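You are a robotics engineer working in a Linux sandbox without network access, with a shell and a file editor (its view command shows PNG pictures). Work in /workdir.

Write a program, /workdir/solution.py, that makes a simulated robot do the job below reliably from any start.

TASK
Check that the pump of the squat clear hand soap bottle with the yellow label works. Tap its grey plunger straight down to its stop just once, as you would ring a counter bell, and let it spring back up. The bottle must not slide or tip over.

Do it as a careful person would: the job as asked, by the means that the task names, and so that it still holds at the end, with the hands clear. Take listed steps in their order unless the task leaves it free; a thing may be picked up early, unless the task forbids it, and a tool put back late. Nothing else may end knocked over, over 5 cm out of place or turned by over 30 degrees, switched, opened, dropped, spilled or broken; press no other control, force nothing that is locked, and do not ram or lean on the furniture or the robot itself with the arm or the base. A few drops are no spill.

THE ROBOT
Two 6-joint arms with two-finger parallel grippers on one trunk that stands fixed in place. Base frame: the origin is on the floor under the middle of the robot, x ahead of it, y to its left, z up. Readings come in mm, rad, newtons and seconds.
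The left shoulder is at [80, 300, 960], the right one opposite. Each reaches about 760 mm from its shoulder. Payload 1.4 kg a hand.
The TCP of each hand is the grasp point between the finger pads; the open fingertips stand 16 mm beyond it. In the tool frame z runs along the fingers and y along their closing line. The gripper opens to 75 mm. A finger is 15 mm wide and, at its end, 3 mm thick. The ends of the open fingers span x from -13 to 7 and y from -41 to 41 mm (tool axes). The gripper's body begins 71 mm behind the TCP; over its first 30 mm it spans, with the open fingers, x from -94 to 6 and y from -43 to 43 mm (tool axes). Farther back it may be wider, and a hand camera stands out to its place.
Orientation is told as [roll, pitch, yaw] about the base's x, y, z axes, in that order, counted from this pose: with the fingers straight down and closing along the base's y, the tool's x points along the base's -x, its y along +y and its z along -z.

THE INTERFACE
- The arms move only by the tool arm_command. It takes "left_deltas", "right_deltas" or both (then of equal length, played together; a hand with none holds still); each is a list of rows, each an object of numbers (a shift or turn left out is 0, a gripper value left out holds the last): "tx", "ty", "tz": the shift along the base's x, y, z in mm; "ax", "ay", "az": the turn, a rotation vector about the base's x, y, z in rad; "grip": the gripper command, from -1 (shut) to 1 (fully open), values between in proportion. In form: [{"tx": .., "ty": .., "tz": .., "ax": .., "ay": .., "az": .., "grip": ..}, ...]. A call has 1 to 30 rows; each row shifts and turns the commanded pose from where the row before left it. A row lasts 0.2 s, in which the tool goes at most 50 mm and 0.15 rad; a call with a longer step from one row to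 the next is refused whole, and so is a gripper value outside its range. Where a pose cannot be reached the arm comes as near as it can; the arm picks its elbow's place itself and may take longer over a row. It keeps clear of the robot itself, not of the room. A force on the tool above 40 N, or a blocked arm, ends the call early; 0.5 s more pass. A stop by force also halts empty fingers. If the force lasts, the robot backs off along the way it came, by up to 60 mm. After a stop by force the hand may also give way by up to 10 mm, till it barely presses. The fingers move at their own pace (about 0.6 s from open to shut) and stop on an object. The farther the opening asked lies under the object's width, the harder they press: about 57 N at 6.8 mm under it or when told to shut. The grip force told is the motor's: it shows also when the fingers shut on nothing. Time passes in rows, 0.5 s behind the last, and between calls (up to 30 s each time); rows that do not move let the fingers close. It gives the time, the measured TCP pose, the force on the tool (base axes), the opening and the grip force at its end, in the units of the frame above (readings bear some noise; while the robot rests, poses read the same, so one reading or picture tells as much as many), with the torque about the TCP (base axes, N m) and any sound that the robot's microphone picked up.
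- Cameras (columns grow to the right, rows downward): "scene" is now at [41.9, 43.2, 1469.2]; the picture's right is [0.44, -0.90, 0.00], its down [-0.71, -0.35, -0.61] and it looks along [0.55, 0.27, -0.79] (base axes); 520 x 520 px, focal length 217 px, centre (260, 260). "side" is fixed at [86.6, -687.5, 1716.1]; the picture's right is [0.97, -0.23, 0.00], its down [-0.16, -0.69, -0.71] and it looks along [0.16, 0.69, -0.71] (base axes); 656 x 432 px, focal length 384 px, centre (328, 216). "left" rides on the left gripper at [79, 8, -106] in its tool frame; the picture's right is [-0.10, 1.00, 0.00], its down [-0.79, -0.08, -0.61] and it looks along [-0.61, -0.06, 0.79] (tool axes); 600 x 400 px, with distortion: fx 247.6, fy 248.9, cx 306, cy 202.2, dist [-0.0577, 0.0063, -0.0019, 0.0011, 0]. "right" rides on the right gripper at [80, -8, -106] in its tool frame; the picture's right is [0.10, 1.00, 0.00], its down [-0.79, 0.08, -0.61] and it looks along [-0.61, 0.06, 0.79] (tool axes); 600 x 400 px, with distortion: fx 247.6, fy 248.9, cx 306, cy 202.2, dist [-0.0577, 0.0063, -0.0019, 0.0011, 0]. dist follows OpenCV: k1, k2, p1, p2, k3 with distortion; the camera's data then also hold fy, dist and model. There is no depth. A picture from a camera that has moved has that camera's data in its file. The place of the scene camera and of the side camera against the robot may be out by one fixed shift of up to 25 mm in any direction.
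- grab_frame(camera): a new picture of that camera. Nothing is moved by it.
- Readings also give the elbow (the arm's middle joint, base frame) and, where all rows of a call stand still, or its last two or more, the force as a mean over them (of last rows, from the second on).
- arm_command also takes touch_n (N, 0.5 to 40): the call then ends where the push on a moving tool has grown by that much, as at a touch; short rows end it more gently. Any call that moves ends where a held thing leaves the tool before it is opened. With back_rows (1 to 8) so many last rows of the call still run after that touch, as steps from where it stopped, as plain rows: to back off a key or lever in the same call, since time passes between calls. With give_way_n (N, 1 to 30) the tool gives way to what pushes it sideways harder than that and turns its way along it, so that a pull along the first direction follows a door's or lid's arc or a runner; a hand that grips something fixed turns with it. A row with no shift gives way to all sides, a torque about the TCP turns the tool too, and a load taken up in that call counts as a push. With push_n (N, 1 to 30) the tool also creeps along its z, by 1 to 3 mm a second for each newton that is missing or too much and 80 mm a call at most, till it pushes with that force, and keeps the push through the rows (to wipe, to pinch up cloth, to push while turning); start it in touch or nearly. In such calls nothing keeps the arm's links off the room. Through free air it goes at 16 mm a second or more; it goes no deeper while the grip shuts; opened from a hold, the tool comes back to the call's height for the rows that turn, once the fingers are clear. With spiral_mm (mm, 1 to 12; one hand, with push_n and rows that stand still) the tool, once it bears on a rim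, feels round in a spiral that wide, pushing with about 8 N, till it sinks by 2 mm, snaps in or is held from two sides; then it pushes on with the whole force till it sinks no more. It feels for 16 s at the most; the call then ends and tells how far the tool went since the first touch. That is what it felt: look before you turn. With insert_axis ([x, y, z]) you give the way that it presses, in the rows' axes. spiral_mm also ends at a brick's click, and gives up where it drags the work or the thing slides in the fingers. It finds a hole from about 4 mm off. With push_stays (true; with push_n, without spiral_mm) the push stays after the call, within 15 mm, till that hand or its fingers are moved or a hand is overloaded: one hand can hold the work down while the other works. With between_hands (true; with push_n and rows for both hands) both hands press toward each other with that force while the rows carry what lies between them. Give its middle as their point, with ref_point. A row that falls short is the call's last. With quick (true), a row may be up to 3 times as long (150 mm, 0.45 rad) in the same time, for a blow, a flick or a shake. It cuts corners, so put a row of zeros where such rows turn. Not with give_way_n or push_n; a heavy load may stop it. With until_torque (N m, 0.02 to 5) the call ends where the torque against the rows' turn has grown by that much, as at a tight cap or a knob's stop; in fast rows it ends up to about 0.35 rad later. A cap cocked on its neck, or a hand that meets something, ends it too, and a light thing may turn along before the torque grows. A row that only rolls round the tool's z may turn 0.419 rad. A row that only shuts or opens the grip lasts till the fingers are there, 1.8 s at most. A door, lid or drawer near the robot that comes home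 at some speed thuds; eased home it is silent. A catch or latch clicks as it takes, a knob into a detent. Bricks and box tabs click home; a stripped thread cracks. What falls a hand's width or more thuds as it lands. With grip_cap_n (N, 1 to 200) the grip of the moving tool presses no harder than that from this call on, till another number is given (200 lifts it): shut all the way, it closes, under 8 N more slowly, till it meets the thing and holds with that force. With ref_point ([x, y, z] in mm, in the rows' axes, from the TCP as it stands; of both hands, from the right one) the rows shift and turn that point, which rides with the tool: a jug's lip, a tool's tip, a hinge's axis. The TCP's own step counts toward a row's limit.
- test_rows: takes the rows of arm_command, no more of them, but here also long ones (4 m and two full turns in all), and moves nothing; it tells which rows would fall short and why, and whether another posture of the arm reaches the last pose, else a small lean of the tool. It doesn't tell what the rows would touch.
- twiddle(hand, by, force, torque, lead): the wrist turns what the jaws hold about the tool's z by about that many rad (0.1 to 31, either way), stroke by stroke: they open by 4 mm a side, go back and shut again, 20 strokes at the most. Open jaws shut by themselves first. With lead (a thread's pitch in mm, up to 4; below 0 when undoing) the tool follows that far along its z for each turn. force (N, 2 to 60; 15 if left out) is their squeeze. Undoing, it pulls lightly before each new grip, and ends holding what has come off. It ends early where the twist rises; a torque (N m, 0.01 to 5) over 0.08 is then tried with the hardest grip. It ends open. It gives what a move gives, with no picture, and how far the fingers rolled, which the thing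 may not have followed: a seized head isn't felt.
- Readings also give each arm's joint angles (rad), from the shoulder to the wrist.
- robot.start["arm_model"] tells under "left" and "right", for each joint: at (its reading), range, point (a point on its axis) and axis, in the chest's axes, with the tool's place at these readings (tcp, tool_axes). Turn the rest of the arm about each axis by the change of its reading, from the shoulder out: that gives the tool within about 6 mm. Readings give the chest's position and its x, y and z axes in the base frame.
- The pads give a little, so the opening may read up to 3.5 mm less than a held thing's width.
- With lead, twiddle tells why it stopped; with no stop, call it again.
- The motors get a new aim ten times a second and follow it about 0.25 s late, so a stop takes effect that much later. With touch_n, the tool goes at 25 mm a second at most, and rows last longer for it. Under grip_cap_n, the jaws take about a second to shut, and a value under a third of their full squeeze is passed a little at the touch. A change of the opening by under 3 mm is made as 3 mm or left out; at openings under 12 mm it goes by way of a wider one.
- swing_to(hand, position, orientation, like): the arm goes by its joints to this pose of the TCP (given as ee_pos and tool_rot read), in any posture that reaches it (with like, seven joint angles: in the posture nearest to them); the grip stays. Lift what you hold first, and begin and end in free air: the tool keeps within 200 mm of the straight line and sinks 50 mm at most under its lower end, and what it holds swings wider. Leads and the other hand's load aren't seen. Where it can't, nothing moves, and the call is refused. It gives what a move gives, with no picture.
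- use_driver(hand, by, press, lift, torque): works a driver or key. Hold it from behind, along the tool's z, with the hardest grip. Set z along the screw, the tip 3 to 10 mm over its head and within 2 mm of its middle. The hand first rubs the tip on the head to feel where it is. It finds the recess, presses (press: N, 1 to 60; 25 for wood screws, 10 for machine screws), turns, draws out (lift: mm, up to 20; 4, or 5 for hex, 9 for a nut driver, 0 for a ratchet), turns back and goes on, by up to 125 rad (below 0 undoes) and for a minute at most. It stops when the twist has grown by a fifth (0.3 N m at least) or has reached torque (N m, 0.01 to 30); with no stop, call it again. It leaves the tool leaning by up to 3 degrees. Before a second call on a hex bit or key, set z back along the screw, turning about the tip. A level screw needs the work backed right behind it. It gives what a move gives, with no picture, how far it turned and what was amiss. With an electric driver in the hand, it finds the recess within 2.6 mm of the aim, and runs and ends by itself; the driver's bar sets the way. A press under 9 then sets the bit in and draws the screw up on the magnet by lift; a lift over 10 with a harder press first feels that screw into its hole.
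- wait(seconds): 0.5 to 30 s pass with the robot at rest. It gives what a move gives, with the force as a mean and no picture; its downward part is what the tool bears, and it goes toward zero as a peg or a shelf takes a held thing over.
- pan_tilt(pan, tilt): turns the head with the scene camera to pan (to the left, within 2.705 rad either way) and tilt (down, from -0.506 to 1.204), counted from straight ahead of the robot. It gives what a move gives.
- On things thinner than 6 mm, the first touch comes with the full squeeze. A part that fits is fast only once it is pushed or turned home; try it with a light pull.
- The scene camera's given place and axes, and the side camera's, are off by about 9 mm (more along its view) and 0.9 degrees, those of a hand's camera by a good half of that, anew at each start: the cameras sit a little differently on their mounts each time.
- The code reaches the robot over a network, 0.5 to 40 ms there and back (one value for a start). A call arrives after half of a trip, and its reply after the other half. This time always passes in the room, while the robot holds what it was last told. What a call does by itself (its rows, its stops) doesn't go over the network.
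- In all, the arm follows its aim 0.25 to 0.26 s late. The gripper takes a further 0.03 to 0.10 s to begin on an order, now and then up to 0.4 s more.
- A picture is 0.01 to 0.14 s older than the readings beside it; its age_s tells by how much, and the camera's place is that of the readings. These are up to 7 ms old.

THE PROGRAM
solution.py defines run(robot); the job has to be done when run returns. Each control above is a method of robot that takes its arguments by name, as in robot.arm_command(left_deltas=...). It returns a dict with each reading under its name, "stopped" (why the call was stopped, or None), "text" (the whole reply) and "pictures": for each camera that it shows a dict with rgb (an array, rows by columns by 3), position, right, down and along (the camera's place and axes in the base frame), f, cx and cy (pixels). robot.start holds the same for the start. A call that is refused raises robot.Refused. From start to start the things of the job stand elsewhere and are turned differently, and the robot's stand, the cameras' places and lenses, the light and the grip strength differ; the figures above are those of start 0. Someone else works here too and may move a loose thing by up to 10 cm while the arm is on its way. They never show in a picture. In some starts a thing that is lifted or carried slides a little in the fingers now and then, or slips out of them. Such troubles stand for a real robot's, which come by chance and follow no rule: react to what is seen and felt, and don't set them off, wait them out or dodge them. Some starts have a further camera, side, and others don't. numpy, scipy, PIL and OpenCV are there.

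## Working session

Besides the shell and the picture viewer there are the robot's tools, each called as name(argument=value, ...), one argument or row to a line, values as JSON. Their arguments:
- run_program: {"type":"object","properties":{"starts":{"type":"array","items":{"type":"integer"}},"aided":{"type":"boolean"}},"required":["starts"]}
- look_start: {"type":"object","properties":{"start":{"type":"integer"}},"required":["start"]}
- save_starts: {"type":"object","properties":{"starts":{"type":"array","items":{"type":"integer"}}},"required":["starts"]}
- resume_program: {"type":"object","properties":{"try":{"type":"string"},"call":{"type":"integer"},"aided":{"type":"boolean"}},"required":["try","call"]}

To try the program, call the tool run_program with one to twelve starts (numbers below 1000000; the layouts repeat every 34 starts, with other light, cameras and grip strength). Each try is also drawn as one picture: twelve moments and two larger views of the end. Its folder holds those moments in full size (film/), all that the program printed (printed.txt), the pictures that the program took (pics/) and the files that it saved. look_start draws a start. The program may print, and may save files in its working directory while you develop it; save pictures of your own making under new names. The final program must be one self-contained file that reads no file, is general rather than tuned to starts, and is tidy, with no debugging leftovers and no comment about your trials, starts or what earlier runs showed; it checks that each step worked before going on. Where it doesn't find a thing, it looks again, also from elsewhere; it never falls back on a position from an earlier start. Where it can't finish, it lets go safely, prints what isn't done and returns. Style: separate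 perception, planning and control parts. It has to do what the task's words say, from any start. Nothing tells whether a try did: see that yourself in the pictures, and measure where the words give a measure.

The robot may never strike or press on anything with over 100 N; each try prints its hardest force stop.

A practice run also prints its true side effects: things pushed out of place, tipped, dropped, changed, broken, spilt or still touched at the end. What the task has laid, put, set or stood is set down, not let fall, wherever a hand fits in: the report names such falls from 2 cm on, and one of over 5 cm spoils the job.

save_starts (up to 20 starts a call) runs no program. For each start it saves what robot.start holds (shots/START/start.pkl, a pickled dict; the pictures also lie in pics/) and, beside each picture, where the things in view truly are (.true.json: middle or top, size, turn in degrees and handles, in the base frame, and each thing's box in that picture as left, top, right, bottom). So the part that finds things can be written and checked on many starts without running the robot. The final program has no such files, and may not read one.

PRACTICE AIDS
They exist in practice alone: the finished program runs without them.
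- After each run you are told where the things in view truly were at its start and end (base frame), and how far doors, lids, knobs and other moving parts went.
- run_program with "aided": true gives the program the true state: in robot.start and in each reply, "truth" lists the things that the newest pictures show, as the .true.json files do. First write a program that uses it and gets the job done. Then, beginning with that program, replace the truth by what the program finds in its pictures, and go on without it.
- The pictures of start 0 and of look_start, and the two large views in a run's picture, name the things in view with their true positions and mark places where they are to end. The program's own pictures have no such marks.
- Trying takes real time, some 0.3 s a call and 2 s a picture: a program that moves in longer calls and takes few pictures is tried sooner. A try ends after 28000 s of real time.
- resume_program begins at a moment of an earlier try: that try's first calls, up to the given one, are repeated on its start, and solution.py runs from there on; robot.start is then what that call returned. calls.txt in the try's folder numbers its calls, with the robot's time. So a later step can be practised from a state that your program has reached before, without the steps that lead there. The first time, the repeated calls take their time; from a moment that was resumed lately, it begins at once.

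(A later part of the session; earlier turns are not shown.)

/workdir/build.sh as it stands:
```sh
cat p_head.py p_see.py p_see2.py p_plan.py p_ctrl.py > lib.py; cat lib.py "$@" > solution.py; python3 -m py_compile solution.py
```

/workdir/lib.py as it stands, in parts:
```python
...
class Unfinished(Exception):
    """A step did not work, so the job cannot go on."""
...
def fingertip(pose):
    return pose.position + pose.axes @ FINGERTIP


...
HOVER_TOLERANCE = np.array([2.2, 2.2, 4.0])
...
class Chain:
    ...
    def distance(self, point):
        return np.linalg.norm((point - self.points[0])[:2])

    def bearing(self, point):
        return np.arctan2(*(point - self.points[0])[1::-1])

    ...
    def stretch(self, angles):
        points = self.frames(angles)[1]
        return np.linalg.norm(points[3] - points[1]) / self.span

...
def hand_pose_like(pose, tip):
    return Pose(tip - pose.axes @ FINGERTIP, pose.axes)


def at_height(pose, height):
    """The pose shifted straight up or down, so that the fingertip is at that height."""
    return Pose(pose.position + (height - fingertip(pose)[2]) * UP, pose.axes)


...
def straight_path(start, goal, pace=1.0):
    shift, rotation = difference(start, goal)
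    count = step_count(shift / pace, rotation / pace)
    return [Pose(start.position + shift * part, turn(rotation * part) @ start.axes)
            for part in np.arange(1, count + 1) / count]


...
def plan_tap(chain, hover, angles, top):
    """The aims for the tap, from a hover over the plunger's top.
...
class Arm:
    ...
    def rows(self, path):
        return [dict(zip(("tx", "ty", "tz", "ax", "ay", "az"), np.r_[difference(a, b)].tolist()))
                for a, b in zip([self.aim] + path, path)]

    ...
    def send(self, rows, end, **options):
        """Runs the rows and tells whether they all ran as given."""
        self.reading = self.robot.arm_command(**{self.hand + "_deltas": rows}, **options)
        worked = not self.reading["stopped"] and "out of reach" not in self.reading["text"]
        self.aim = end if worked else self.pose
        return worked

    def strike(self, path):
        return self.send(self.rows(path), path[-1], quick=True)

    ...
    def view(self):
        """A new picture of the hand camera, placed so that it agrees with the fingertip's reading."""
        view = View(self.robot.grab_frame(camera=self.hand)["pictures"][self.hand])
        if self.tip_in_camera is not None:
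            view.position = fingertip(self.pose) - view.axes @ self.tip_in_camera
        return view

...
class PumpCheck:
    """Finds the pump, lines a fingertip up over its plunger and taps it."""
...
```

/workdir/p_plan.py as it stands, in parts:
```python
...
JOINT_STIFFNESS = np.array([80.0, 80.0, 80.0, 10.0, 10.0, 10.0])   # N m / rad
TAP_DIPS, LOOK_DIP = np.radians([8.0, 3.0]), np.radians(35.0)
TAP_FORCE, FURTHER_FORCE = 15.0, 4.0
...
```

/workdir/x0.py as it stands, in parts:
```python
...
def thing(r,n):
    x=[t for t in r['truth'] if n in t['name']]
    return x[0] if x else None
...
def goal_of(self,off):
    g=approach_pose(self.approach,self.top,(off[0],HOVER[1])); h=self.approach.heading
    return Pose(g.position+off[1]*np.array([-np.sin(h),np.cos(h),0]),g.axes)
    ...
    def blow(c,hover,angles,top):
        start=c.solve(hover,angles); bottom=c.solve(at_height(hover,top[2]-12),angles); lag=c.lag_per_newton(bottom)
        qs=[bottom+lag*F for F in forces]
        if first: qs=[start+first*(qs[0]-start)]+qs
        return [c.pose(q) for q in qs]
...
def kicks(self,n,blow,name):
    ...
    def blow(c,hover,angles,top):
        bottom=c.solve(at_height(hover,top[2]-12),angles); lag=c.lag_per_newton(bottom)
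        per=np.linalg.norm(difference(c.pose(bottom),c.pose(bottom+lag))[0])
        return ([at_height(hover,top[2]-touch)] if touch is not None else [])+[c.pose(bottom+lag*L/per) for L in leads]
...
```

```bash
cd /workdir && cat planmap2.py && cat p_see2.py && cat f1.py f2.py f3.py
```

```text
import pickle,json,time,sys,numpy as np
from lib import *
st=pickle.load(open(f'shots/{sys.argv[1]}/start.pkl','rb'));ch={h:Chain(st,h) for h in('left','right')}
for h,c in ch.items(): print(h,c.is_easy(c.solve(raised_pose(c),c.home)))
ys=range(300,-301,-75); print('    ',''.join('%10d'%y for y in ys))
for x in (300,340,380,480,560,620,660,690,720,750,780):
    line='%4d'%x
    for y in ys:
        top=np.array([x,y,float(sys.argv[2])]); ap=choose_approach(ch,{h:c.tool.position for h,c in ch.items()},top)
        if ap is None: line+='         -'; continue
        c=ch[ap.hand]; q=c.solve(approach_pose(ap,top,HOVER),c.home)
        line+=' %s%+4d/%2d%s'%(ap.hand[0],np.degrees(c.outward*(ap.heading-c.bearing(top))),np.abs(c.lag_per_newton(q)*1000).max(),'f' if ap.dip<0.1 else ' ')
    print(line,flush=True)


def spot_bottles(view):
    """Places of the plunger's top that a far view suggests, likeliest first, each with its score.

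    From afar, head and collar are two grey dots on the warmer counter, over a body with a yellow label.
    """
    tops = grid(np.arange(300.0, 760.0, 3.0), np.arange(-400.0, 420.0, 3.0), [PLUNGER_HEIGHT])
    tops = tops[view.holds(view.project(tops), 8)]
    rays = unit(tops - view.position)
    sides = unit(np.cross(rays, UP))
    ups = np.cross(sides, rays)
    tones = view.tones(0.8)

    def warmth(marks):
        """The warmth of colour at marks given as depth on the bottle's axis, then rightward and upward in the view."""
        return np.array([sample(tones[..., 1], view.project(tops - depth * UP + right * sides + up * ups))
                         for depth, right, up in marks])

    pump = warmth([(4, 0, 0), (4, -5, 0), (4, 5, 0), (48, 0, 0), (48, -7, 0), (48, 7, 0), (48, 0, -7)])
    around = warmth([(4, 21 * np.cos(angle), 21 * np.sin(angle)) for angle in np.linspace(0, np.pi, 7)]
                    + [(depth, side * right, 0) for depth, right in ((22, 18), (22, 30), (45, 25), (45, 35))
                       for side in (1, -1)])
    body = warmth([(depth, right, 0) for depth in (90, 110, 130, 150) for right in (-20, -10, 0, 10, 20)])
    cool, plain, warm = np.percentile(around, [20, 50, 90], axis=0)
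    contrast = np.minimum(cool - pump.max(axis=0), 0.2)
    label = np.clip(body.max(axis=0) - plain, 0.0, 0.2)
    scores = (contrast + 0.25 * label) / (0.06 + (warm - cool) + np.ptp(pump, axis=0))
    spots = []
    while len(spots) < 3 and len(tops):
        best = scores.argmax()
        spots.append((tops[best], scores[best]))
        elsewhere = np.linalg.norm(tops - tops[best], axis=1) > 80.0
        tops, scores = tops[elsewhere], scores[elsewhere]
    return spots


def best_spots(views, least_score):
    """The places that the far views suggest well enough, likeliest first and none twice."""
    places = []
    for top, score in sorted((spot for view in views for spot in spot_bottles(view)), key=lambda spot: -spot[1]):
        if score >= least_score and all(np.linalg.norm(top - place) > 80.0 for place in places):
            places.append(top)
    return places

_guesses=PumpCheck.guesses
def guesses(self):
    rng=np.random.default_rng(int(self.robot.start['pictures']['scene']['rgb'].sum())%99991); a=rng.uniform(0,6.283)
    for i,g in enumerate(_guesses(self)):
        if i==0: g=g+100*np.array([np.cos(a),np.sin(a),0])
        OUT.append('GUESS%s'%np.round(g).astype(int)); yield g
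PumpCheck.guesses=guesses

_look=PumpCheck.look; N=[0]
def look(self):
    ok=_look(self); N[0]+=1
    if ok and N[0]==1:
        rng=np.random.default_rng(int(self.robot.start['pictures']['scene']['rgb'].sum())%99991); a=rng.uniform(-2.0,2.0)+self.approach.heading
        d=rng.uniform(35,100)*np.array([np.cos(a),np.sin(a),0]); self.top=self.top+d; OUT.append('SHIFT%s'%np.round(d))
    return ok
PumpCheck.look=look

def best_spots(views,least): return []
_guesses=PumpCheck.guesses
def guesses(self):
    for g in _guesses(self):
        OUT.append('GUESS%s'%np.round(g).astype(int)); yield g
PumpCheck.guesses=guesses
```

```bash
cd /workdir && cat p_see.py; cat g4.py
```

```text
# -------------------------------------------------------------- perception

# The end of an open finger as its hand camera sees it, in tool axes.
FINGER_OUTLINE = np.array([[-25.2, 37.5, -8.0], [-6.4, 37.5, 16.0], [5.4, 37.5, 16.0],
                           [5.4, 40.3, 16.0], [6.6, 43.5, -8.0]])
# The pump as a turned shape: radius and depth under its top, for head, stem, neck and collar.
PUMP_PROFILE = np.array([[12.0, 0.0], [12.0, 8.8], [3.5, 8.8], [3.5, 31.3], [7.8, 31.3], [8.9, 37.9],
                         [15.1, 41.6], [15.1, 56.1]])
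STROKE = 12.0
PLUNGER_HEIGHT = 910.0 + 174.0   # a kitchen counter and the bottle on it
LIKELY_UP, LIKELY_DOWN = (0.0, STROKE / 2, STROKE), (STROKE, STROKE / 2, 0.0)
CAMERA_TILT_DOUBT, SUNK_DOUBT = np.radians(4.0), 1.5
# What level edges and uneven colour on the pump's smooth grey walls take off a sighting's quality.
ROUGHNESS_COST, COLOUR_COST = 0.5, 4.0
LEAST_PUMP_MERIT = 0.31

# top: the middle of the plunger's top when it is up; sunk: how far the plunger is down.
Sighting = namedtuple("Sighting", "top axes sunk quality")


def grid(*axes):
    return np.stack(np.meshgrid(*axes, indexing="ij"), axis=-1).reshape(-1, len(axes))


def sample(image, pixels):
    return ndimage.map_coordinates(image, [pixels[..., 1], pixels[..., 0]], order=1, mode="nearest")


class View:
    """A picture and the camera that took it."""

    def __init__(self, picture):
        self.rgb = np.asarray(picture["rgb"], np.float32)
        self.position = np.array(picture["position"], float)
        self.axes = Rotation.from_matrix(np.array([picture[k] for k in ("right", "down", "along")]).T).as_matrix()
        self.focal = np.array([picture["f"], picture.get("fy", picture["f"])])
        self.centre = np.array([picture["cx"], picture["cy"]])
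        self.distortion = picture.get("dist", np.zeros(5))

    def local(self, points):
        return (points - self.position) @ self.axes

    def pixels(self, local):
        """Where points, given in the camera's axes, show in the picture."""
        k1, k2, p1, p2, k3 = self.distortion
        x, y = np.moveaxis(np.clip(local[..., :2] / np.maximum(local[..., 2:], 1.0), -2.0, 2.0), -1, 0)
        square = x * x + y * y
        gain = 1 + square * (k1 + square * (k2 + square * k3))
        bent = np.stack([x * gain + 2 * p1 * x * y + p2 * (square + 2 * x * x),
                         y * gain + 2 * p2 * x * y + p1 * (square + 2 * y * y)], axis=-1)
        return bent * self.focal + self.centre

    def project(self, points):
        return self.pixels(self.local(points))

    def holds(self, pixels, margin=2):
        return np.all((pixels >= margin) & (pixels < np.array(self.rgb.shape[1::-1]) - 1 - margin), axis=-1)

    def tones(self, blur):
        """Brightness and two colour differences, on a log scale so that the light's strength drops out."""
        mix = np.array([[1 / 3, 1 / 3, 1 / 3], [1.0, 0.0, -1.0], [-0.5, 1.0, -0.5]], np.float32)
        return np.log(cv2.GaussianBlur(self.rgb, (0, 0), blur) + 10.0) @ mix.T


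def find_fingertip(views, pose):
    """The shut fingers' tip in the hand camera's axes, or None.

    The views all show the open fingers, the last one at the given pose.
    """
    view = views[-1]
    grey = cv2.GaussianBlur(np.mean([v.rgb.mean(axis=2) for v in views], axis=0), (0, 0), 0.6)
    points, tangents = [], []
    for side in (1, -1):
        corners = FINGER_OUTLINE * [1, side, 1]
        for a, b, count in zip(corners, corners[1:], (8, 4, 2, 10)):
            points += [a + (b - a) * (i + 0.5) / count for i in range(count)]
            tangents += [side * unit(b - a)] * count
    points = view.local(pose.position + np.array(points) @ pose.axes.T)
    along = view.pixels(points + np.array(tangents) @ pose.axes.T @ view.axes) - view.pixels(points)
    outward = unit(along[:, ::-1] * [1, -1])
    shift = np.zeros(3)
    for step, count, width in ((1.2, 12, 1.5), (0.25, 6, 1.0)):
        shifts = shift + grid(*[np.arange(-count, count + 1) * step] * 3) * [1, 1, 2]
        pixels = view.pixels(points + shifts[:, None])
        outside, inside = sample(grey, pixels + width * outward), sample(grey, pixels - width * outward)
        contrast = (outside - inside) / (outside + inside + 10.0)
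        best = contrast.mean(axis=1).argmax()
        shift = shifts[best]
    if np.mean(contrast[best] > 0.04) < 0.8:
        return None
    return view.local(fingertip(pose)) + shift


def pump_profile(sunk):
    return PUMP_PROFILE + [0.0, sunk] * (np.arange(len(PUMP_PROFILE)) < 3)[:, None]


def pump_outline(eye, sunk):
    """Points of the pump's outline and their outward normals, seen from eye, in the pump's own axes."""
    profile = pump_profile(sunk)
    towards, distance = np.arctan2(eye[1], eye[0]), np.linalg.norm(eye[:2])
    marks = [(radius, depth, angle, 0, 1, 0) for radius, depth in profile
             for angle in np.linspace(0, 2 * np.pi, int(4 * radius), endpoint=False)]
    for (r0, d0), (r1, d1) in zip(profile, profile[1:]):
        count = int((d1 - d0) / 1.5)
        slope = (r1 - r0) / max(d1 - d0, 1e-6)
        cosine = (r0 - slope * (d0 + eye[2])) / distance
        if count and abs(cosine) < 1:
            marks += [(r0 + (r1 - r0) * part, d0 + (d1 - d0) * part, side * np.arccos(cosine), slope, 0, -1)
                      for part in (np.arange(count) + 0.5) / count for side in (1, -1)]
    radius, depth, angle, out, around, up = np.array(marks).T[..., None]
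    radial = np.c_[np.cos(towards + angle), np.sin(towards + angle), 0 * angle]
    points = radius * radial - depth * UP
    rays = unit(points - eye)
    normals = unit(np.cross(out * radial + around * np.cross(UP, radial) + up * UP, rays))
    points, rays, normals = np.r_[points, points], np.r_[rays, rays], np.r_[normals, -normals]
    passing = (points + 0.3 * normals)[:, None] + np.arange(-30, 30, 0.5)[:, None] * rays[:, None]
    solid = np.interp(-passing[..., 2], profile[:, 1] + 1e-6 * np.arange(len(profile)), profile[:, 0], 0.0, 0.0)
    free = np.all(np.linalg.norm(passing[..., :2], axis=-1) >= solid, axis=1)
    return points[free], normals[free]


def pump_walls(eye, sunk):
    """Points inside the smooth upright walls that face eye, in the pump's own axes."""
    profile = pump_profile(sunk)
    front = unit(eye * [1, 1, 0])
    return np.array([np.sqrt(r * r - y * y) * front + y * np.cross(UP, front) - depth * UP
                     for (r, d0), (_, d1) in zip(profile[::2], profile[1::2])
                     for depth in np.arange(d0 + 3, d1 - 2.5) for y in np.arange(2 - r, r - 2)])


def edge_maps(tones):
    """Per pixel: the edge's strength (0 to 1) times the cosine and the sine of twice its angle, and its level part."""
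    gx, gy = (cv2.Sobel(tones, cv2.CV_32F, *order, scale=1 / 8) for order in ((1, 0), (0, 1)))
    xx, yy, xy = (np.sum(a * b, axis=2) for a, b in ((gx, gx), (gy, gy), (gx, gy)))
    return np.dstack([xx - yy, 2 * xy, yy]) / (xx + yy + 0.025 ** 2)[..., None]


def pump_templates(eye, sunk):
    """For each sideways lean: weights for the edge maps on a 1 mm grid, and the top's place in them.

    They ask for edges along the outline and for no level edges on the smooth walls.
    """
    outline, normals = pump_outline(eye, sunk)
    walls = pump_walls(eye, sunk)

    def flat(points, lean):
        rays = points - eye
        seen = eye + rays * (eye[0] / np.linalg.norm(rays[:, :2], axis=1, keepdims=True))
        return np.c_[seen[:, 1] + lean * seen[:, 2], -seen[:, 2]]

    for lean in CAMERA_TILT_DOUBT * np.arange(-2, 3):
        x, y = unit(flat(outline + 0.1 * normals, lean) - flat(outline, lean)).T
        weights = np.r_[np.c_[x * x - y * y, 2 * x * y, 0 * x] / len(outline),
                        np.tile([0, 0, -ROUGHNESS_COST / len(walls)], (len(walls), 1))]
        spots = np.round(flat(np.r_[outline, walls], lean)).astype(int)
        top = 2 - np.minimum(spots.min(axis=0), 0)
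        template = np.zeros((*(spots.max(axis=0) + top + 3)[::-1], 3), np.float32)
        np.add.at(template, tuple((spots + top).T[::-1]), weights)
        yield lean, cv2.GaussianBlur(template, (0, 0), 0.6), top


def spread_map(values, weights):
    """The standard deviation of the values under the weights, for each place of these."""
    mean, square = (cv2.matchTemplate(values ** power, weights / weights.sum(), cv2.TM_CCORR) for power in (1, 2))
    return np.sqrt(np.maximum(square - mean ** 2, 0.0))


def pump_candidates(view, expected, radius, height_doubt, sunk):
    """Likely places of the pump, best first, from the picture unrolled at a range of distances."""
    offset = expected - view.position
    middle, bearing = max(np.linalg.norm(offset[:2]), 80.0), np.arctan2(offset[1], offset[0])
    found = []
    for distance in np.exp(np.arange(np.log(max(middle - radius, 80.0)), np.log(middle + radius), 0.05)):
        half = int(min(radius, distance)) + 25
        angles = bearing - np.arange(-half, half + 1) / distance
        heights = expected[2] + np.arange(height_doubt + 15, -height_doubt - 90, -1.0)
        wall = np.stack(np.broadcast_arrays(view.position[0] + distance * np.cos(angles),
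                                            view.position[1] + distance * np.sin(angles), heights[:, None]), axis=-1)
        pixels = view.project(wall).astype(np.float32)
        tones = view.tones(max(0.8, 0.6 * view.focal[0] / distance))
        tones = cv2.remap(tones, pixels, None, cv2.INTER_LINEAR, borderMode=cv2.BORDER_REPLICATE)
        edges = edge_maps(tones)
        edges[~view.holds(pixels, 4)] = (0.0, 0.0, 0.1)
        for lean, template, (left, above) in pump_templates(np.array([distance, 0.0, -offset[2]]), sunk):
            scores = (cv2.matchTemplate(edges, template, cv2.TM_CCORR)
                      - COLOUR_COST * spread_map(tones[..., 1], template[..., 2]))
            _, score, _, (column, row) = cv2.minMaxLoc(scores)
            top = wall[row + above, column + left]
            found.append(Sighting(top, turn(lean * unit((top - view.position) * [1, 1, 0])), sunk, score))
    return sorted(found, key=lambda sighting: -sighting.quality)


def nearest_edges(tones, pixels, across, reach):
    """How far each pixel lies from the likeliest edge along its line; NaN where there is none."""
    steps = np.arange(-reach - 1, reach + 1.1, 0.25)
    lines = pixels[:, None] + steps[:, None] * across[:, None]
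    values = np.stack([sample(tones[..., i], lines) for i in range(3)], axis=-1)
    slopes = np.linalg.norm(values[:, 4:] - values[:, :-4], axis=-1)
    slope, steps = slopes[:, 1:-1], steps[3:-3]
    peaks = (slope > slopes[:, 2:]) & (slope >= slopes[:, :-2]) & (slope > 0.02)
    merit = peaks * np.sqrt(slope) * np.exp(-(steps / reach) ** 2)
    return np.where(peaks.any(axis=1), steps[merit.argmax(axis=1)], np.nan)


def fit_pump(view, tones, guess, stroke_doubt):
    """Draws the pump's outline onto the picture's edges.

    The quality is the share of the outline that lies on an edge, less for walls that are rough or patchy.
    """
    state = np.r_[guess.top, Rotation.from_matrix(guess.axes).as_rotvec()[:2], guess.sunk]
    prior = np.r_[0.0, 0.0, guess.sunk]
    doubt = np.r_[CAMERA_TILT_DOUBT, CAMERA_TILT_DOUBT, stroke_doubt]

    def place(points, x):
        return view.project(x[:3] + points @ turn([x[3], x[4], 0.0]).T)

    for reach in (4.0, 3.0, 2.0, 2.0):
        eye, sunk = (view.position - state[:3]) @ turn([*state[3:5], 0.0]), state[5]
        if np.linalg.norm(eye[:2]) < 50 or abs(sunk - STROKE / 2) > STROKE:
            return guess._replace(quality=0.0)
        points, normals = pump_outline(eye, sunk)
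        pixels = place(points, state)
        across = unit(place(points + 0.1 * normals, state) - pixels)
        gaps = nearest_edges(tones, pixels, across, reach)
        shown = view.holds(pixels, 3)
        used = shown & np.isfinite(gaps)
        if used.mean() < 0.3:
            return guess._replace(quality=0.0)
        points, pixels, across, gaps = points[used], pixels[used], across[used], gaps[used]
        on_head = (-points[:, 2:] < pump_profile(sunk)[2, 1] + 0.1)

        def misses(x):
            moved = place(points - on_head * (x[5] - sunk) * UP, x)
            return np.r_[np.sum((moved - pixels) * across, axis=1) - gaps, 0.5 * (x[3:] - prior) / doubt]

        fit = least_squares(misses, state, loss="cauchy", f_scale=0.6, x_scale=[1, 1, 1, 0.02, 0.02, 1], max_nfev=15)
        state = fit.x
    walls = pump_walls(eye, sunk)
    upper, lower = place(walls + 0.5 * UP, state), place(walls - 0.5 * UP, state)
    rough = np.abs(sample(tones[..., 0], upper) - sample(tones[..., 0], lower)) > 0.05
    on_edge = np.sum(np.abs(fit.fun[:-3]) < 0.6) / max(shown.sum(), 0.8 * len(shown))
    quality = on_edge - ROUGHNESS_COST * rough.mean() - COLOUR_COST * sample(tones[..., 1], lower).std()
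    return Sighting(state[:3], turn([*state[3:5], 0.0]), state[5], quality)


def pump_merit(sighting, expected, expected_stroke):
    """The sighting's quality, less for being other than expected."""
    off_place = np.interp(np.linalg.norm(sighting.top - expected), (10.0, 70.0), (0.0, 0.16))
    return sighting.quality - off_place - 0.006 * abs(sighting.sunk - expected_stroke)


def find_pump(view, expected, radius, height_doubt, strokes=(0.0,)):
    """The best sighting of the pump near the expected place in a hand camera's view, or None.

    The strokes tell how far the plunger may be down, the likeliest first.
    """
    tones = view.tones(0.7)
    stroke_doubt = 0.02 if len(strokes) == 1 else 3.0
    fits = [fit_pump(view, tones, guess, stroke_doubt)
            for sunk in strokes for guess in pump_candidates(view, expected, radius, height_doubt, sunk)[:6]]
    merits = [pump_merit(fit, expected, strokes[0]) for fit in fits]
    return fits[np.argmax(merits)] if max(merits) >= LEAST_PUMP_MERIT else None


def weigh_height(top):
    """From afar, the camera's tilt makes the height seen as doubtful as the usual one, so both count alike."""
    return np.r_[top[:2], (top[2] + PLUNGER_HEIGHT) / 2]
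from lib import *
import pickle
S=pickle.load(open('shots/0/start.pkl','rb')); c=Chain(S,'left')
for z in (1084,1096):
  for r in (450,520,600,630,650,665,690,710):
    top=np.array([c.points[0][0]+r*np.cos(-.4),c.points[0][1]+r*np.sin(-.4),z]); s='%d r%d'%(z,r)
    for dip in (3,8,12,16,20):
        best=None
        for bend in range(0,61,4):
            a=Approach('left',c.bearing(top)+np.radians(bend),np.radians(dip))
            qs=[c.solve(approach_pose(a,top,p),c.home) for p in(STAND_OFF,CLEAR,BOTTOM)]
            if all(c.is_easy(q) for q in qs):
                lag=c.lag_per_newton(qs[2]); per=np.linalg.norm(difference(c.pose(qs[2]),c.pose(qs[2]+lag))[0]); best='b%2d per%4.1f lag%2.0f'%(bend,per,1000*np.abs(lag).max())
        s+=' | %-17s'%best
    print(s,flush=True)
```

```bash
cd /workdir && sed -i 's/np.radians(\[8.0, 3.0\])/np.radians([12.0, 8.0])/' p_plan.py && sed -i "s/ap.dip<0.1/ap.dip<0.17/" planmap2.py && sh build.sh && (python3 planmap2.py 0 1072 > /tmp/pm1.txt & python3 planmap2.py 0 1097 > /tmp/pm2.txt; wait; cat /tmp/pm1.txt /tmp/pm2.txt)
```

```text
left True
right True
            300       225       150        75         0       -75      -150      -225      -300
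 300 l  -8/22  r -56/11  r +56/10  r +52/10  r -44/12  r -40/12  l +56/10  l +56/11  l +40/17 
 340 l  +0/24  r -52/13  r +52/12  r +52/11  l -48/11  l +52/11  l +56/10  l +52/13  r  +0/24 
 380 l  +4/23  r -48/14  r -56/10  r +52/11  r +48/12  l +52/11  l +56/10  l +48/14  r  +4/23 
 480 l +48/12  l +48/12  l +52/10  l +52/11  l +56/10  r +52/11  r +52/10  r +48/12  r +48/12 
 560 l +52/11  l +56/10  l +56/10  l +56/10  l +56/11  r +56/10  r +56/10  r +56/10  r +52/11 
 620 l +56/11  l +56/11  l +56/11  l +52/13  r +48/15f r +52/13  r +56/11  r +56/11  r +56/11 
 660 l +52/13  l +56/12f l +48/14  l +40/17  r +36/19f r +40/17  r +48/14  r +56/12f r +52/13 
 690 l +44/16  l +44/16  l +44/16f l +36/19f l +12/23  r +36/19f r +44/16f r +44/16  r +44/16 
 720 l +40/17f l +32/19  l +24/21  l +12/23          - r +12/23  r +24/21  r +32/19  r +40/17f
 750 l +20/22  l +16/22  l +16/23f         -         -         - r +16/23f r +16/22  r +20/22 
 780 l  +0/24f         -         -         -         -         -         -         - r  +0/24f
left True
right True
            300       225       150        75         0       -75      -150      -225      -300
 300 l  +0/24  r -52/12  r +56/10  r +52/10  r -44/12  r -40/12  l +56/10  l +52/12  r  +0/24 
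 340 l  +0/24  r -48/14  r +52/12  r +52/11  r +48/11  l +52/11  l +56/10  l +48/14  r  +0/24 
 380 l  +4/23  l  +0/24  r -56/10  r +52/11  r +48/12  l +52/11  l +56/10  l +44/15  r  +4/23 
 480 l +48/12  l +48/12  l +52/10  l +52/11  l +56/10  r +52/11  r +52/10  r +48/12  r +48/12 
 560 l +52/11  l +56/10  l +56/10  l +56/10  r +52/12  r +56/10  r +56/10  r +56/10  r +52/11 
 620 l +56/11  l +56/11  l +52/12  l +48/14  r +44/16f r +48/14  r +52/12  r +56/11  r +56/11 
 660 l +48/14  l +52/13f l +44/16  l +36/18  l +20/22  r +36/18  r +44/16  r +52/13f r +48/14 
 690 l +40/17  l +44/16f l +40/17f l +24/21  l +12/24f r +24/21  r +40/17f r +44/16f r +40/17 
 720 l +36/19f l +24/21  l +28/21f l +16/23f         - r +16/23f r +28/21f r +24/21  r +36/19f
 750 l  +0/24  l +16/23f l  +3/24f         -         -         - r  +3/24f r +16/23f r  +0/24 
 780         -         -         -         -         -         -         -         -         -
```

```bash
cd /workdir && cat > x1.py <<'EOF'
def real_blow(c,hover,angles,top): return plan_tap(c,hover,angles,top).blow
def tap(self): kicks(self,60,real_blow,'real')
PumpCheck.tap=tap
EOF
sh build.sh x0.py x1.py
```

```text
(no output)
```

run_program(
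  starts=[31,65,55,25,59,6,14,42,53,68],
  aided=true,
)

```text
start 31: the program ran to its end; ended at 137 s after 145 calls; force stops 0; side effects: clear soap tipped; spilled 28 ml or g; clear soap was pushed out of place; something was spilt; picture: runs/053_start31/film.png
truly, at the start (base frame, mm): grey hand soap pump middle [671.0, -38.0, 1074.0], slid to -0.0 (shut 0.0, open 12.0); hand soap bottle middle [673.0, -39.0, 980.0], turned -111.0 degrees; utensil drawer middle [557.0, -373.0, 748.0], slid to 0.0 (shut 0.0, open 400.0); odds drawer middle [557.0, 174.0, 748.0], slid to 0.0 (shut 0.0, open 400.0)
truly, at the end (base frame, mm): grey hand soap pump middle [880.0, -55.0, 925.0], slid to -0.0 (shut 0.0, open 12.0); hand soap bottle middle [787.0, -43.0, 930.0], turned -98.0 degrees; odds drawer middle [557.0, 174.0, 748.0], slid to 0.0 (shut 0.0, open 400.0)
truly, parts that move: grey hand soap pump slides from 0 (shut) to 12 (open) mm: -0 at the start, -0 to 10.5 on the way, -0 at the end; utensil drawer slides from 0 (shut) to 400 (open) mm: 0 at the start, 0 to 0 on the way, 0 at the end; odds drawer slides from 0 (shut) to 400 (open) mm: 0 at the start, 0 to 0 on the way, 0 at the end
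real r r664 dip12 n29 stops0 held [ 0.   8.4  9.  10.5] gap [ 4.9  9.9 17.7]  FELL at 28 gap14
Not done: end

start 65: the program ran to its end; ended at 269 s after 291 calls; force stops 0; side effects: spilled 28 ml or g; something was spilt; picture: runs/053_start65/film.png
truly, at the start (base frame, mm): grey hand soap pump middle [671.0, -38.0, 1074.0], slid to -0.0 (shut 0.0, open 12.0); hand soap bottle middle [673.0, -39.0, 980.0], turned -111.0 degrees; utensil drawer middle [557.0, -373.0, 748.0], slid to 0.0 (shut 0.0, open 400.0); odds drawer middle [557.0, 174.0, 748.0], slid to 0.0 (shut 0.0, open 400.0)
truly, at the end (base frame, mm): grey hand soap pump middle [670.0, -38.0, 1074.0], slid to -0.0 (shut 0.0, open 12.0); hand soap bottle middle [672.0, -39.0, 980.0], turned -111.0 degrees; odds drawer middle [557.0, 174.0, 748.0], slid to 0.0 (shut 0.0, open 400.0)
truly, parts that move: grey hand soap pump slides from 0 (shut) to 12 (open) mm: -0 at the start, -0 to 10.7 on the way, -0 at the end; utensil drawer slides from 0 (shut) to 400 (open) mm: 0 at the start, 0 to 0 on the way, 0 at the end; odds drawer slides from 0 (shut) to 400 (open) mm: 0 at the start, 0 to 0 on the way, 0 at the end
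real r r664 dip12 n60 stops0 held [ 7.6  8.4  9.1 10.7] gap [ 2.6  9.5 23.2] 
Not done: end

start 55: the program ran to its end; ended at 58 s after 72 calls; force stops 0; side effects: clear soap tipped; spilled 11 ml or g; clear soap was pushed out of place; something was spilt; picture: runs/053_start55/film.png
truly, at the start (base frame, mm): grey hand soap pump middle [678.0, 60.0, 1074.0], slid to -0.0 (shut 0.0, open 12.0); hand soap bottle middle [679.0, 62.0, 980.0], turned -13.0 degrees; odds drawer middle [507.0, 174.0, 748.0], slid to 0.0 (shut 0.0, open 400.0); utensil drawer middle [507.0, -373.0, 748.0], slid to 0.0 (shut 0.0, open 400.0)
truly, at the end (base frame, mm): grey hand soap pump middle [647.0, -118.0, 941.0], slid to -0.0 (shut 0.0, open 12.0); hand soap bottle middle [664.0, -25.0, 935.0], turned -10.0 degrees; utensil drawer middle [507.0, -373.0, 748.0], slid to 0.0 (shut 0.0, open 400.0)
truly, parts that move: grey hand soap pump slides from 0 (shut) to 12 (open) mm: -0 at the start, -0 to 9.2 on the way, -0 at the end; odds drawer slides from 0 (shut) to 400 (open) mm: 0 at the start, 0 to 0 on the way, 0 at the end; utensil drawer slides from 0 (shut) to 400 (open) mm: 0 at the start, 0 to 0 on the way, 0 at the end
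real l r663 dip12 n7 stops0 held [0.  4.7 8.4 9.2] gap [ 6.   6.6 20.7]  FELL at 6 gap21
Not done: end

start 25: the program ran to its end; ended at 258 s after 279 calls; force stops 0; side effects: spilled 28 ml or g; something was spilt; picture: runs/053_start25/film.png
truly, at the start (base frame, mm): grey hand soap pump middle [683.0, 15.0, 1074.0], slid to -0.0 (shut 0.0, open 12.0); hand soap bottle middle [683.0, 18.0, 980.0], turned 5.0 degrees; utensil drawer middle [557.0, -323.0, 748.0], slid to 0.0 (shut 0.0, open 400.0); odds drawer middle [557.0, 224.0, 748.0], slid to 0.0 (shut 0.0, open 400.0)
truly, at the end (base frame, mm): grey hand soap pump middle [682.0, 17.0, 1074.0], slid to -0.0 (shut 0.0, open 12.0); hand soap bottle middle [682.0, 19.0, 980.0], turned 5.0 degrees; utensil drawer middle [557.0, -323.0, 748.0], slid to 0.0 (shut 0.0, open 400.0)
truly, parts that move: grey hand soap pump slides from 0 (shut) to 12 (open) mm: -0 at the start, -0 to 11.7 on the way, -0 at the end; utensil drawer slides from 0 (shut) to 400 (open) mm: 0 at the start, 0 to 0 on the way, 0 at the end; odds drawer slides from 0 (shut) to 400 (open) mm: 0 at the start, 0 to 0 on the way, 0 at the end
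Not done: the stroke is out of the arm's reach

start 59: the program ran to its end; ended at 298 s after 319 calls; force stops 0; side effects: spilled 28 ml or g; something was spilt; picture: runs/053_start59/film.png
truly, at the start (base frame, mm): grey hand soap pump middle [683.0, 15.0, 1074.0], slid to -0.0 (shut 0.0, open 12.0); hand soap bottle middle [683.0, 18.0, 980.0], turned 5.0 degrees; utensil drawer middle [557.0, -323.0, 748.0], slid to 0.0 (shut 0.0, open 400.0); odds drawer middle [557.0, 224.0, 748.0], slid to 0.0 (shut 0.0, open 400.0)
truly, at the end (base frame, mm): grey hand soap pump middle [676.0, 19.0, 1074.0], slid to -0.0 (shut 0.0, open 12.0); hand soap bottle middle [675.0, 22.0, 980.0], turned 12.0 degrees; utensil drawer middle [557.0, -323.0, 748.0], slid to 0.0 (shut 0.0, open 400.0)
truly, parts that move: grey hand soap pump slides from 0 (shut) to 12 (open) mm: -0 at the start, -0 to 11.2 on the way, -0 at the end; utensil drawer slides from 0 (shut) to 400 (open) mm: 0 at the start, 0 to 0 on the way, 0 at the end; odds drawer slides from 0 (shut) to 400 (open) mm: 0 at the start, 0 to 0 on the way, 0 at the end
real l r690 dip12 n60 stops18 held [ 0.   7.5  8.6 11.2] gap [ 2.5  8.7 26.3]  [34 kick 4mm t3 gap5] [35 kick 4mm t0 gap14] [55 kick 8mm t0 gap7] [56 kick 4mm t0 gap6]
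Not done: end

start 6: the program ran to its end; ended at 254 s after 273 calls; force stops 0; side effects: spilled 28 ml or g; something was spilt; picture: runs/053_start6/film.png
truly, at the start (base frame, mm): grey hand soap pump middle [643.0, 19.0, 1074.0], slid to -0.0 (shut 0.0, open 12.0); hand soap bottle middle [645.0, 20.0, 980.0], turned -76.0 degrees; odds drawer middle [507.0, 174.0, 748.0], slid to 0.0 (shut 0.0, open 400.0); utensil drawer middle [507.0, -373.0, 748.0], slid to 0.0 (shut 0.0, open 400.0)
truly, at the end (base frame, mm): grey hand soap pump middle [642.0, 19.0, 1074.0], slid to -0.0 (shut 0.0, open 12.0); hand soap bottle middle [645.0, 20.0, 980.0], turned -75.0 degrees; utensil drawer middle [507.0, -373.0, 748.0], slid to 0.0 (shut 0.0, open 400.0)
truly, parts that move: grey hand soap pump slides from 0 (shut) to 12 (open) mm: -0 at the start, -0 to 11.7 on the way, -0 at the end; odds drawer slides from 0 (shut) to 400 (open) mm: 0 at the start, 0 to 0 on the way, 0 at the end; utensil drawer slides from 0 (shut) to 400 (open) mm: 0 at the start, 0 to 0 on the way, 0 at the end
real l r651 dip12 n60 stops0 held [ 9.4 10.  10.5 11.7] gap [ 5.5  8.  25.3] 
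Not done: end

start 14: the program ran to its end; ended at 248 s after 255 calls; force stops 0; side effects: spilled 28 ml or g; something was spilt; picture: runs/053_start14/film.png
truly, at the start (base frame, mm): grey hand soap pump middle [615.0, -7.0, 1074.0], slid to -0.0 (shut 0.0, open 12.0); hand soap bottle middle [615.0, -9.0, 980.0], turned 173.0 degrees; odds drawer middle [507.0, 174.0, 748.0], slid to 0.0 (shut 0.0, open 400.0); utensil drawer middle [507.0, -373.0, 748.0], slid to 0.0 (shut 0.0, open 400.0)
truly, at the end (base frame, mm): grey hand soap pump middle [615.0, -7.0, 1074.0], slid to -0.0 (shut 0.0, open 12.0); hand soap bottle middle [615.0, -9.0, 980.0], turned 173.0 degrees; utensil drawer middle [507.0, -373.0, 748.0], slid to 0.0 (shut 0.0, open 400.0)
truly, parts that move: grey hand soap pump slides from 0 (shut) to 12 (open) mm: -0 at the start, -0 to 12 on the way, -0 at the end; odds drawer slides from 0 (shut) to 400 (open) mm: 0 at the start, 0 to 0 on the way, 0 at the end; utensil drawer slides from 0 (shut) to 400 (open) mm: 0 at the start, 0 to 0 on the way, 0 at the end
real l r635 dip12 n60 stops0 held [10.1 10.4 11.  12. ] gap [ 5.6  8.3 13.8] 
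Not done: end

start 42: the program ran to its end; ended at 223 s after 224 calls; force stops 0; side effects: spilled 28 ml or g; something was spilt; picture: runs/053_start42/film.png
truly, at the start (base frame, mm): grey hand soap pump middle [464.0, -98.0, 1074.0], slid to -0.0 (shut 0.0, open 12.0); hand soap bottle middle [465.0, -96.0, 980.0], turned -16.0 degrees; odds drawer middle [507.0, 174.0, 748.0], slid to 0.0 (shut 0.0, open 400.0); utensil drawer middle [507.0, -373.0, 748.0], slid to 0.0 (shut 0.0, open 400.0)
truly, at the end (base frame, mm): grey hand soap pump middle [468.0, -97.0, 1074.0], slid to -0.0 (shut 0.0, open 12.0); hand soap bottle middle [469.0, -95.0, 980.0], turned -21.0 degrees; odds drawer middle [507.0, 174.0, 748.0], slid to 0.0 (shut 0.0, open 400.0)
truly, parts that move: grey hand soap pump slides from 0 (shut) to 12 (open) mm: -0 at the start, -0 to 12 on the way, -0 at the end; odds drawer slides from 0 (shut) to 400 (open) mm: 0 at the start, 0 to 0 on the way, 0 at the end; utensil drawer slides from 0 (shut) to 400 (open) mm: 0 at the start, 0 to 0 on the way, 0 at the end
real r r464 dip12 n60 stops0 held [12. 12. 12. 12.] gap [ 5.7 10.2 14. ] 
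Not done: end

start 53: the program ran to its end; ended at 244 s after 251 calls; force stops 0; side effects: spilled 28 ml or g; something was spilt; picture: runs/053_start53/film.png
truly, at the start (base frame, mm): grey hand soap pump middle [526.0, 13.0, 1074.0], slid to -0.0 (shut 0.0, open 12.0); hand soap bottle middle [526.0, 15.0, 980.0], turned -8.0 degrees; odds drawer middle [507.0, 174.0, 748.0], slid to 0.0 (shut 0.0, open 400.0); utensil drawer middle [507.0, -373.0, 748.0], slid to 0.0 (shut 0.0, open 400.0)
truly, at the end (base frame, mm): grey hand soap pump middle [526.0, 13.0, 1074.0], slid to -0.0 (shut 0.0, open 12.0); hand soap bottle middle [526.0, 15.0, 980.0], turned -7.0 degrees; utensil drawer middle [507.0, -373.0, 748.0], slid to 0.0 (shut 0.0, open 400.0)
truly, parts that move: grey hand soap pump slides from 0 (shut) to 12 (open) mm: -0 at the start, -0 to 12 on the way, -0 at the end; odds drawer slides from 0 (shut) to 400 (open) mm: 0 at the start, 0 to 0 on the way, 0 at the end; utensil drawer slides from 0 (shut) to 400 (open) mm: 0 at the start, 0 to 0 on the way, 0 at the end
real l r549 dip12 n60 stops0 held [12. 12. 12. 12.] gap [ 5.7  8.1 13.5] 
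Not done: end

start 68: the program ran to its end; ended at 205 s after 206 calls; force stops 0; side effects: spilled 28 ml or g; something was spilt; picture: runs/053_start68/film.png
truly, at the start (base frame, mm): grey hand soap pump middle [380.0, 193.0, 1074.0], slid to -0.0 (shut 0.0, open 12.0); hand soap bottle middle [378.0, 192.0, 980.0], turned 113.0 degrees; odds drawer middle [507.0, 174.0, 748.0], slid to 0.0 (shut 0.0, open 400.0); utensil drawer middle [507.0, -373.0, 748.0], slid to 0.0 (shut 0.0, open 400.0)
truly, at the end (base frame, mm): grey hand soap pump middle [380.0, 193.0, 1074.0], slid to -0.0 (shut 0.0, open 12.0); hand soap bottle middle [378.0, 192.0, 980.0], turned 112.0 degrees; odds drawer middle [507.0, 174.0, 748.0], slid to 0.0 (shut 0.0, open 400.0)
truly, parts that move: grey hand soap pump slides from 0 (shut) to 12 (open) mm: -0 at the start, -0 to 12 on the way, -0 at the end; odds drawer slides from 0 (shut) to 400 (open) mm: 0 at the start, 0 to 0 on the way, 0 at the end; utensil drawer slides from 0 (shut) to 400 (open) mm: 0 at the start, 0 to 0 on the way, 0 at the end
Not done: row 1 steps farther than a row can; nothing moved
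```

```bash
cd /workdir && cat calls.py; ls runs/053_start55; tail -n 22 runs/053_start55/calls.txt | cut -c1-420
```

```text
import sys
L=[l.split() for l in open('runs/%s/calls.txt'%sys.argv[1])]
s=''
for i,l in enumerate(L[:int(sys.argv[2])]):
    if l[3]=='arm_command' and L[i-1][3]!='test_rows': s+=' %s(%.1f)'%(l[0],float(l[1])-float(L[i-1][1]))
    elif s and not s.endswith('|'): s+=' |'
print(s)
calls.txt
film
film.png
pics
printed.txt
solution.py
51 37.2 s arm_command
52 37.9 s arm_command
53 39.4 s arm_command
54 40.4 s arm_command
55 41.1 s arm_command
56 41.9 s arm_command
57 43.2 s arm_command
58 44.2 s arm_command
59 44.9 s arm_command
60 45.7 s arm_command
61 47.1 s arm_command
62 48.0 s arm_command
63 48.8 s arm_command
64 49.5 s arm_command
65 50.2 s arm_command
66 50.9 s arm_command
67 52.3 s arm_command
68 53.4 s arm_command
69 53.4 s test_rows
70 55.1 s arm_command
71 55.1 s test_rows
72 57.9 s arm_command
```

View /workdir/runs/053_start55/film.png

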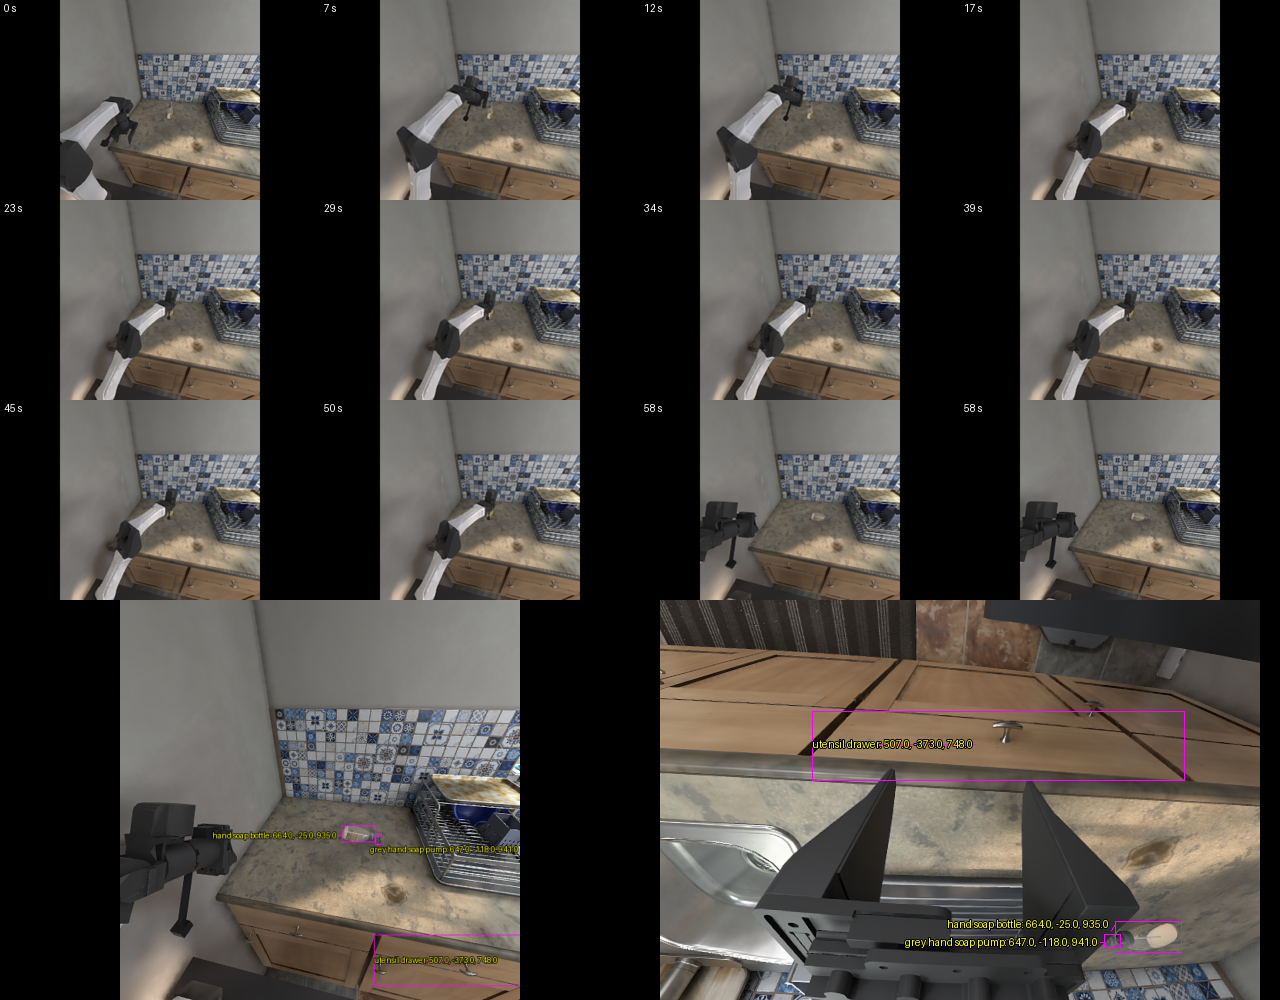

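```bash
cd /workdir && cat > x1.py <<'EOF'
def real_blow(c,hover,angles,top): return plan_tap(c,hover,angles,top).blow
def kicks2(self,n,blow,name,show=0):
    a=self.arm; c=a.chain; rng=np.random.default_rng(); a.view(); h=self.approach.heading
    B=np.array([[np.cos(h),np.sin(h),0],[-np.sin(h),np.cos(h),0],[0,0,1]])
    head='%s %s r%.0f dip%.0f bend%.0f str%.3f'%(name,a.hand[0],c.distance(self.top),np.degrees(self.approach.dip),np.degrees(c.outward*(h-c.bearing(self.top))),c.stretch(a.angles))
    last=thing(a.reading,'bottle'); p0=np.array(thing(a.reading,'pump')['handles'][0]); top0=self.top.copy()
    note=''; held=[]; stops=0; nud=[]; D=[]; i=0
    try:
      for i in range(n):
        hover=a.pose; o=B@(fingertip(hover)-self.top)
        ok=a.strike(blow(c,hover,a.angles,self.top)); b=thing(a.reading,'bottle'); p=thing(a.reading,'pump'); why=a.reading['stopped']
        dd=B@(fingertip(a.pose)-fingertip(hover))
        if ok and p: held.append(p['now']); D.append(dd)
        else: stops+=1
        if why and 'blocked' not in why: note+=' [%d force]'%i
        t=b['tilt'] if b else 99
        a.strike(straight_path(a.aim,at_height(hover,self.top[2]+28),pace=3.0)); b=thing(a.reading,'bottle')
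        if b is None or b['tilt']>20: note+=' FELL at %d o%s d%s'%(i,o,dd); break
        d=np.linalg.norm(np.subtract(b['centre'],last['centre'])[:2]); last=b
        if d>2.5 or t>3: note+=' [%d kick %.0fmm t%d o%s d%s]'%(i,d,t,o,dd); a.reading=self.robot.wait(seconds=1.5)
        self.top=top0+(np.array(thing(a.reading,'pump')['handles'][0])-p0)*[1,1,0]
        g=goal_of(self,(1,0)); tr=[]
        for k in range(25):
            miss=fingertip(g)-fingertip(a.pose); tr.append(str(np.round(B@-miss).astype(int)))
            if np.all(np.abs(miss)<HOVER_TOLERANCE): break
            for e in straight_path(a.aim,hand_pose_like(g,fingertip(a.aim)+miss)): a.send(a.rows([e]),e)
        nud.append(k)
        if k>4 and show: show-=1; note+='\n   '+''.join(tr)+'\n'
    except Exception as e: note+=' EXC %s'%e
    print(head,'n%d stops%d'%(i+1,stops),'held',np.percentile(held or [0],[0,10,50,100]),'nudges',np.bincount(nud or [0]),'d',np.mean(D or [0],0),np.std(D or [0],0),note)
    raise Unfinished('end')
def tap(self): kicks2(self,50,real_blow,'real',2)
PumpCheck.tap=tap
EOF
sh build.sh x0.py x1.py
```

```text
(no output)
```

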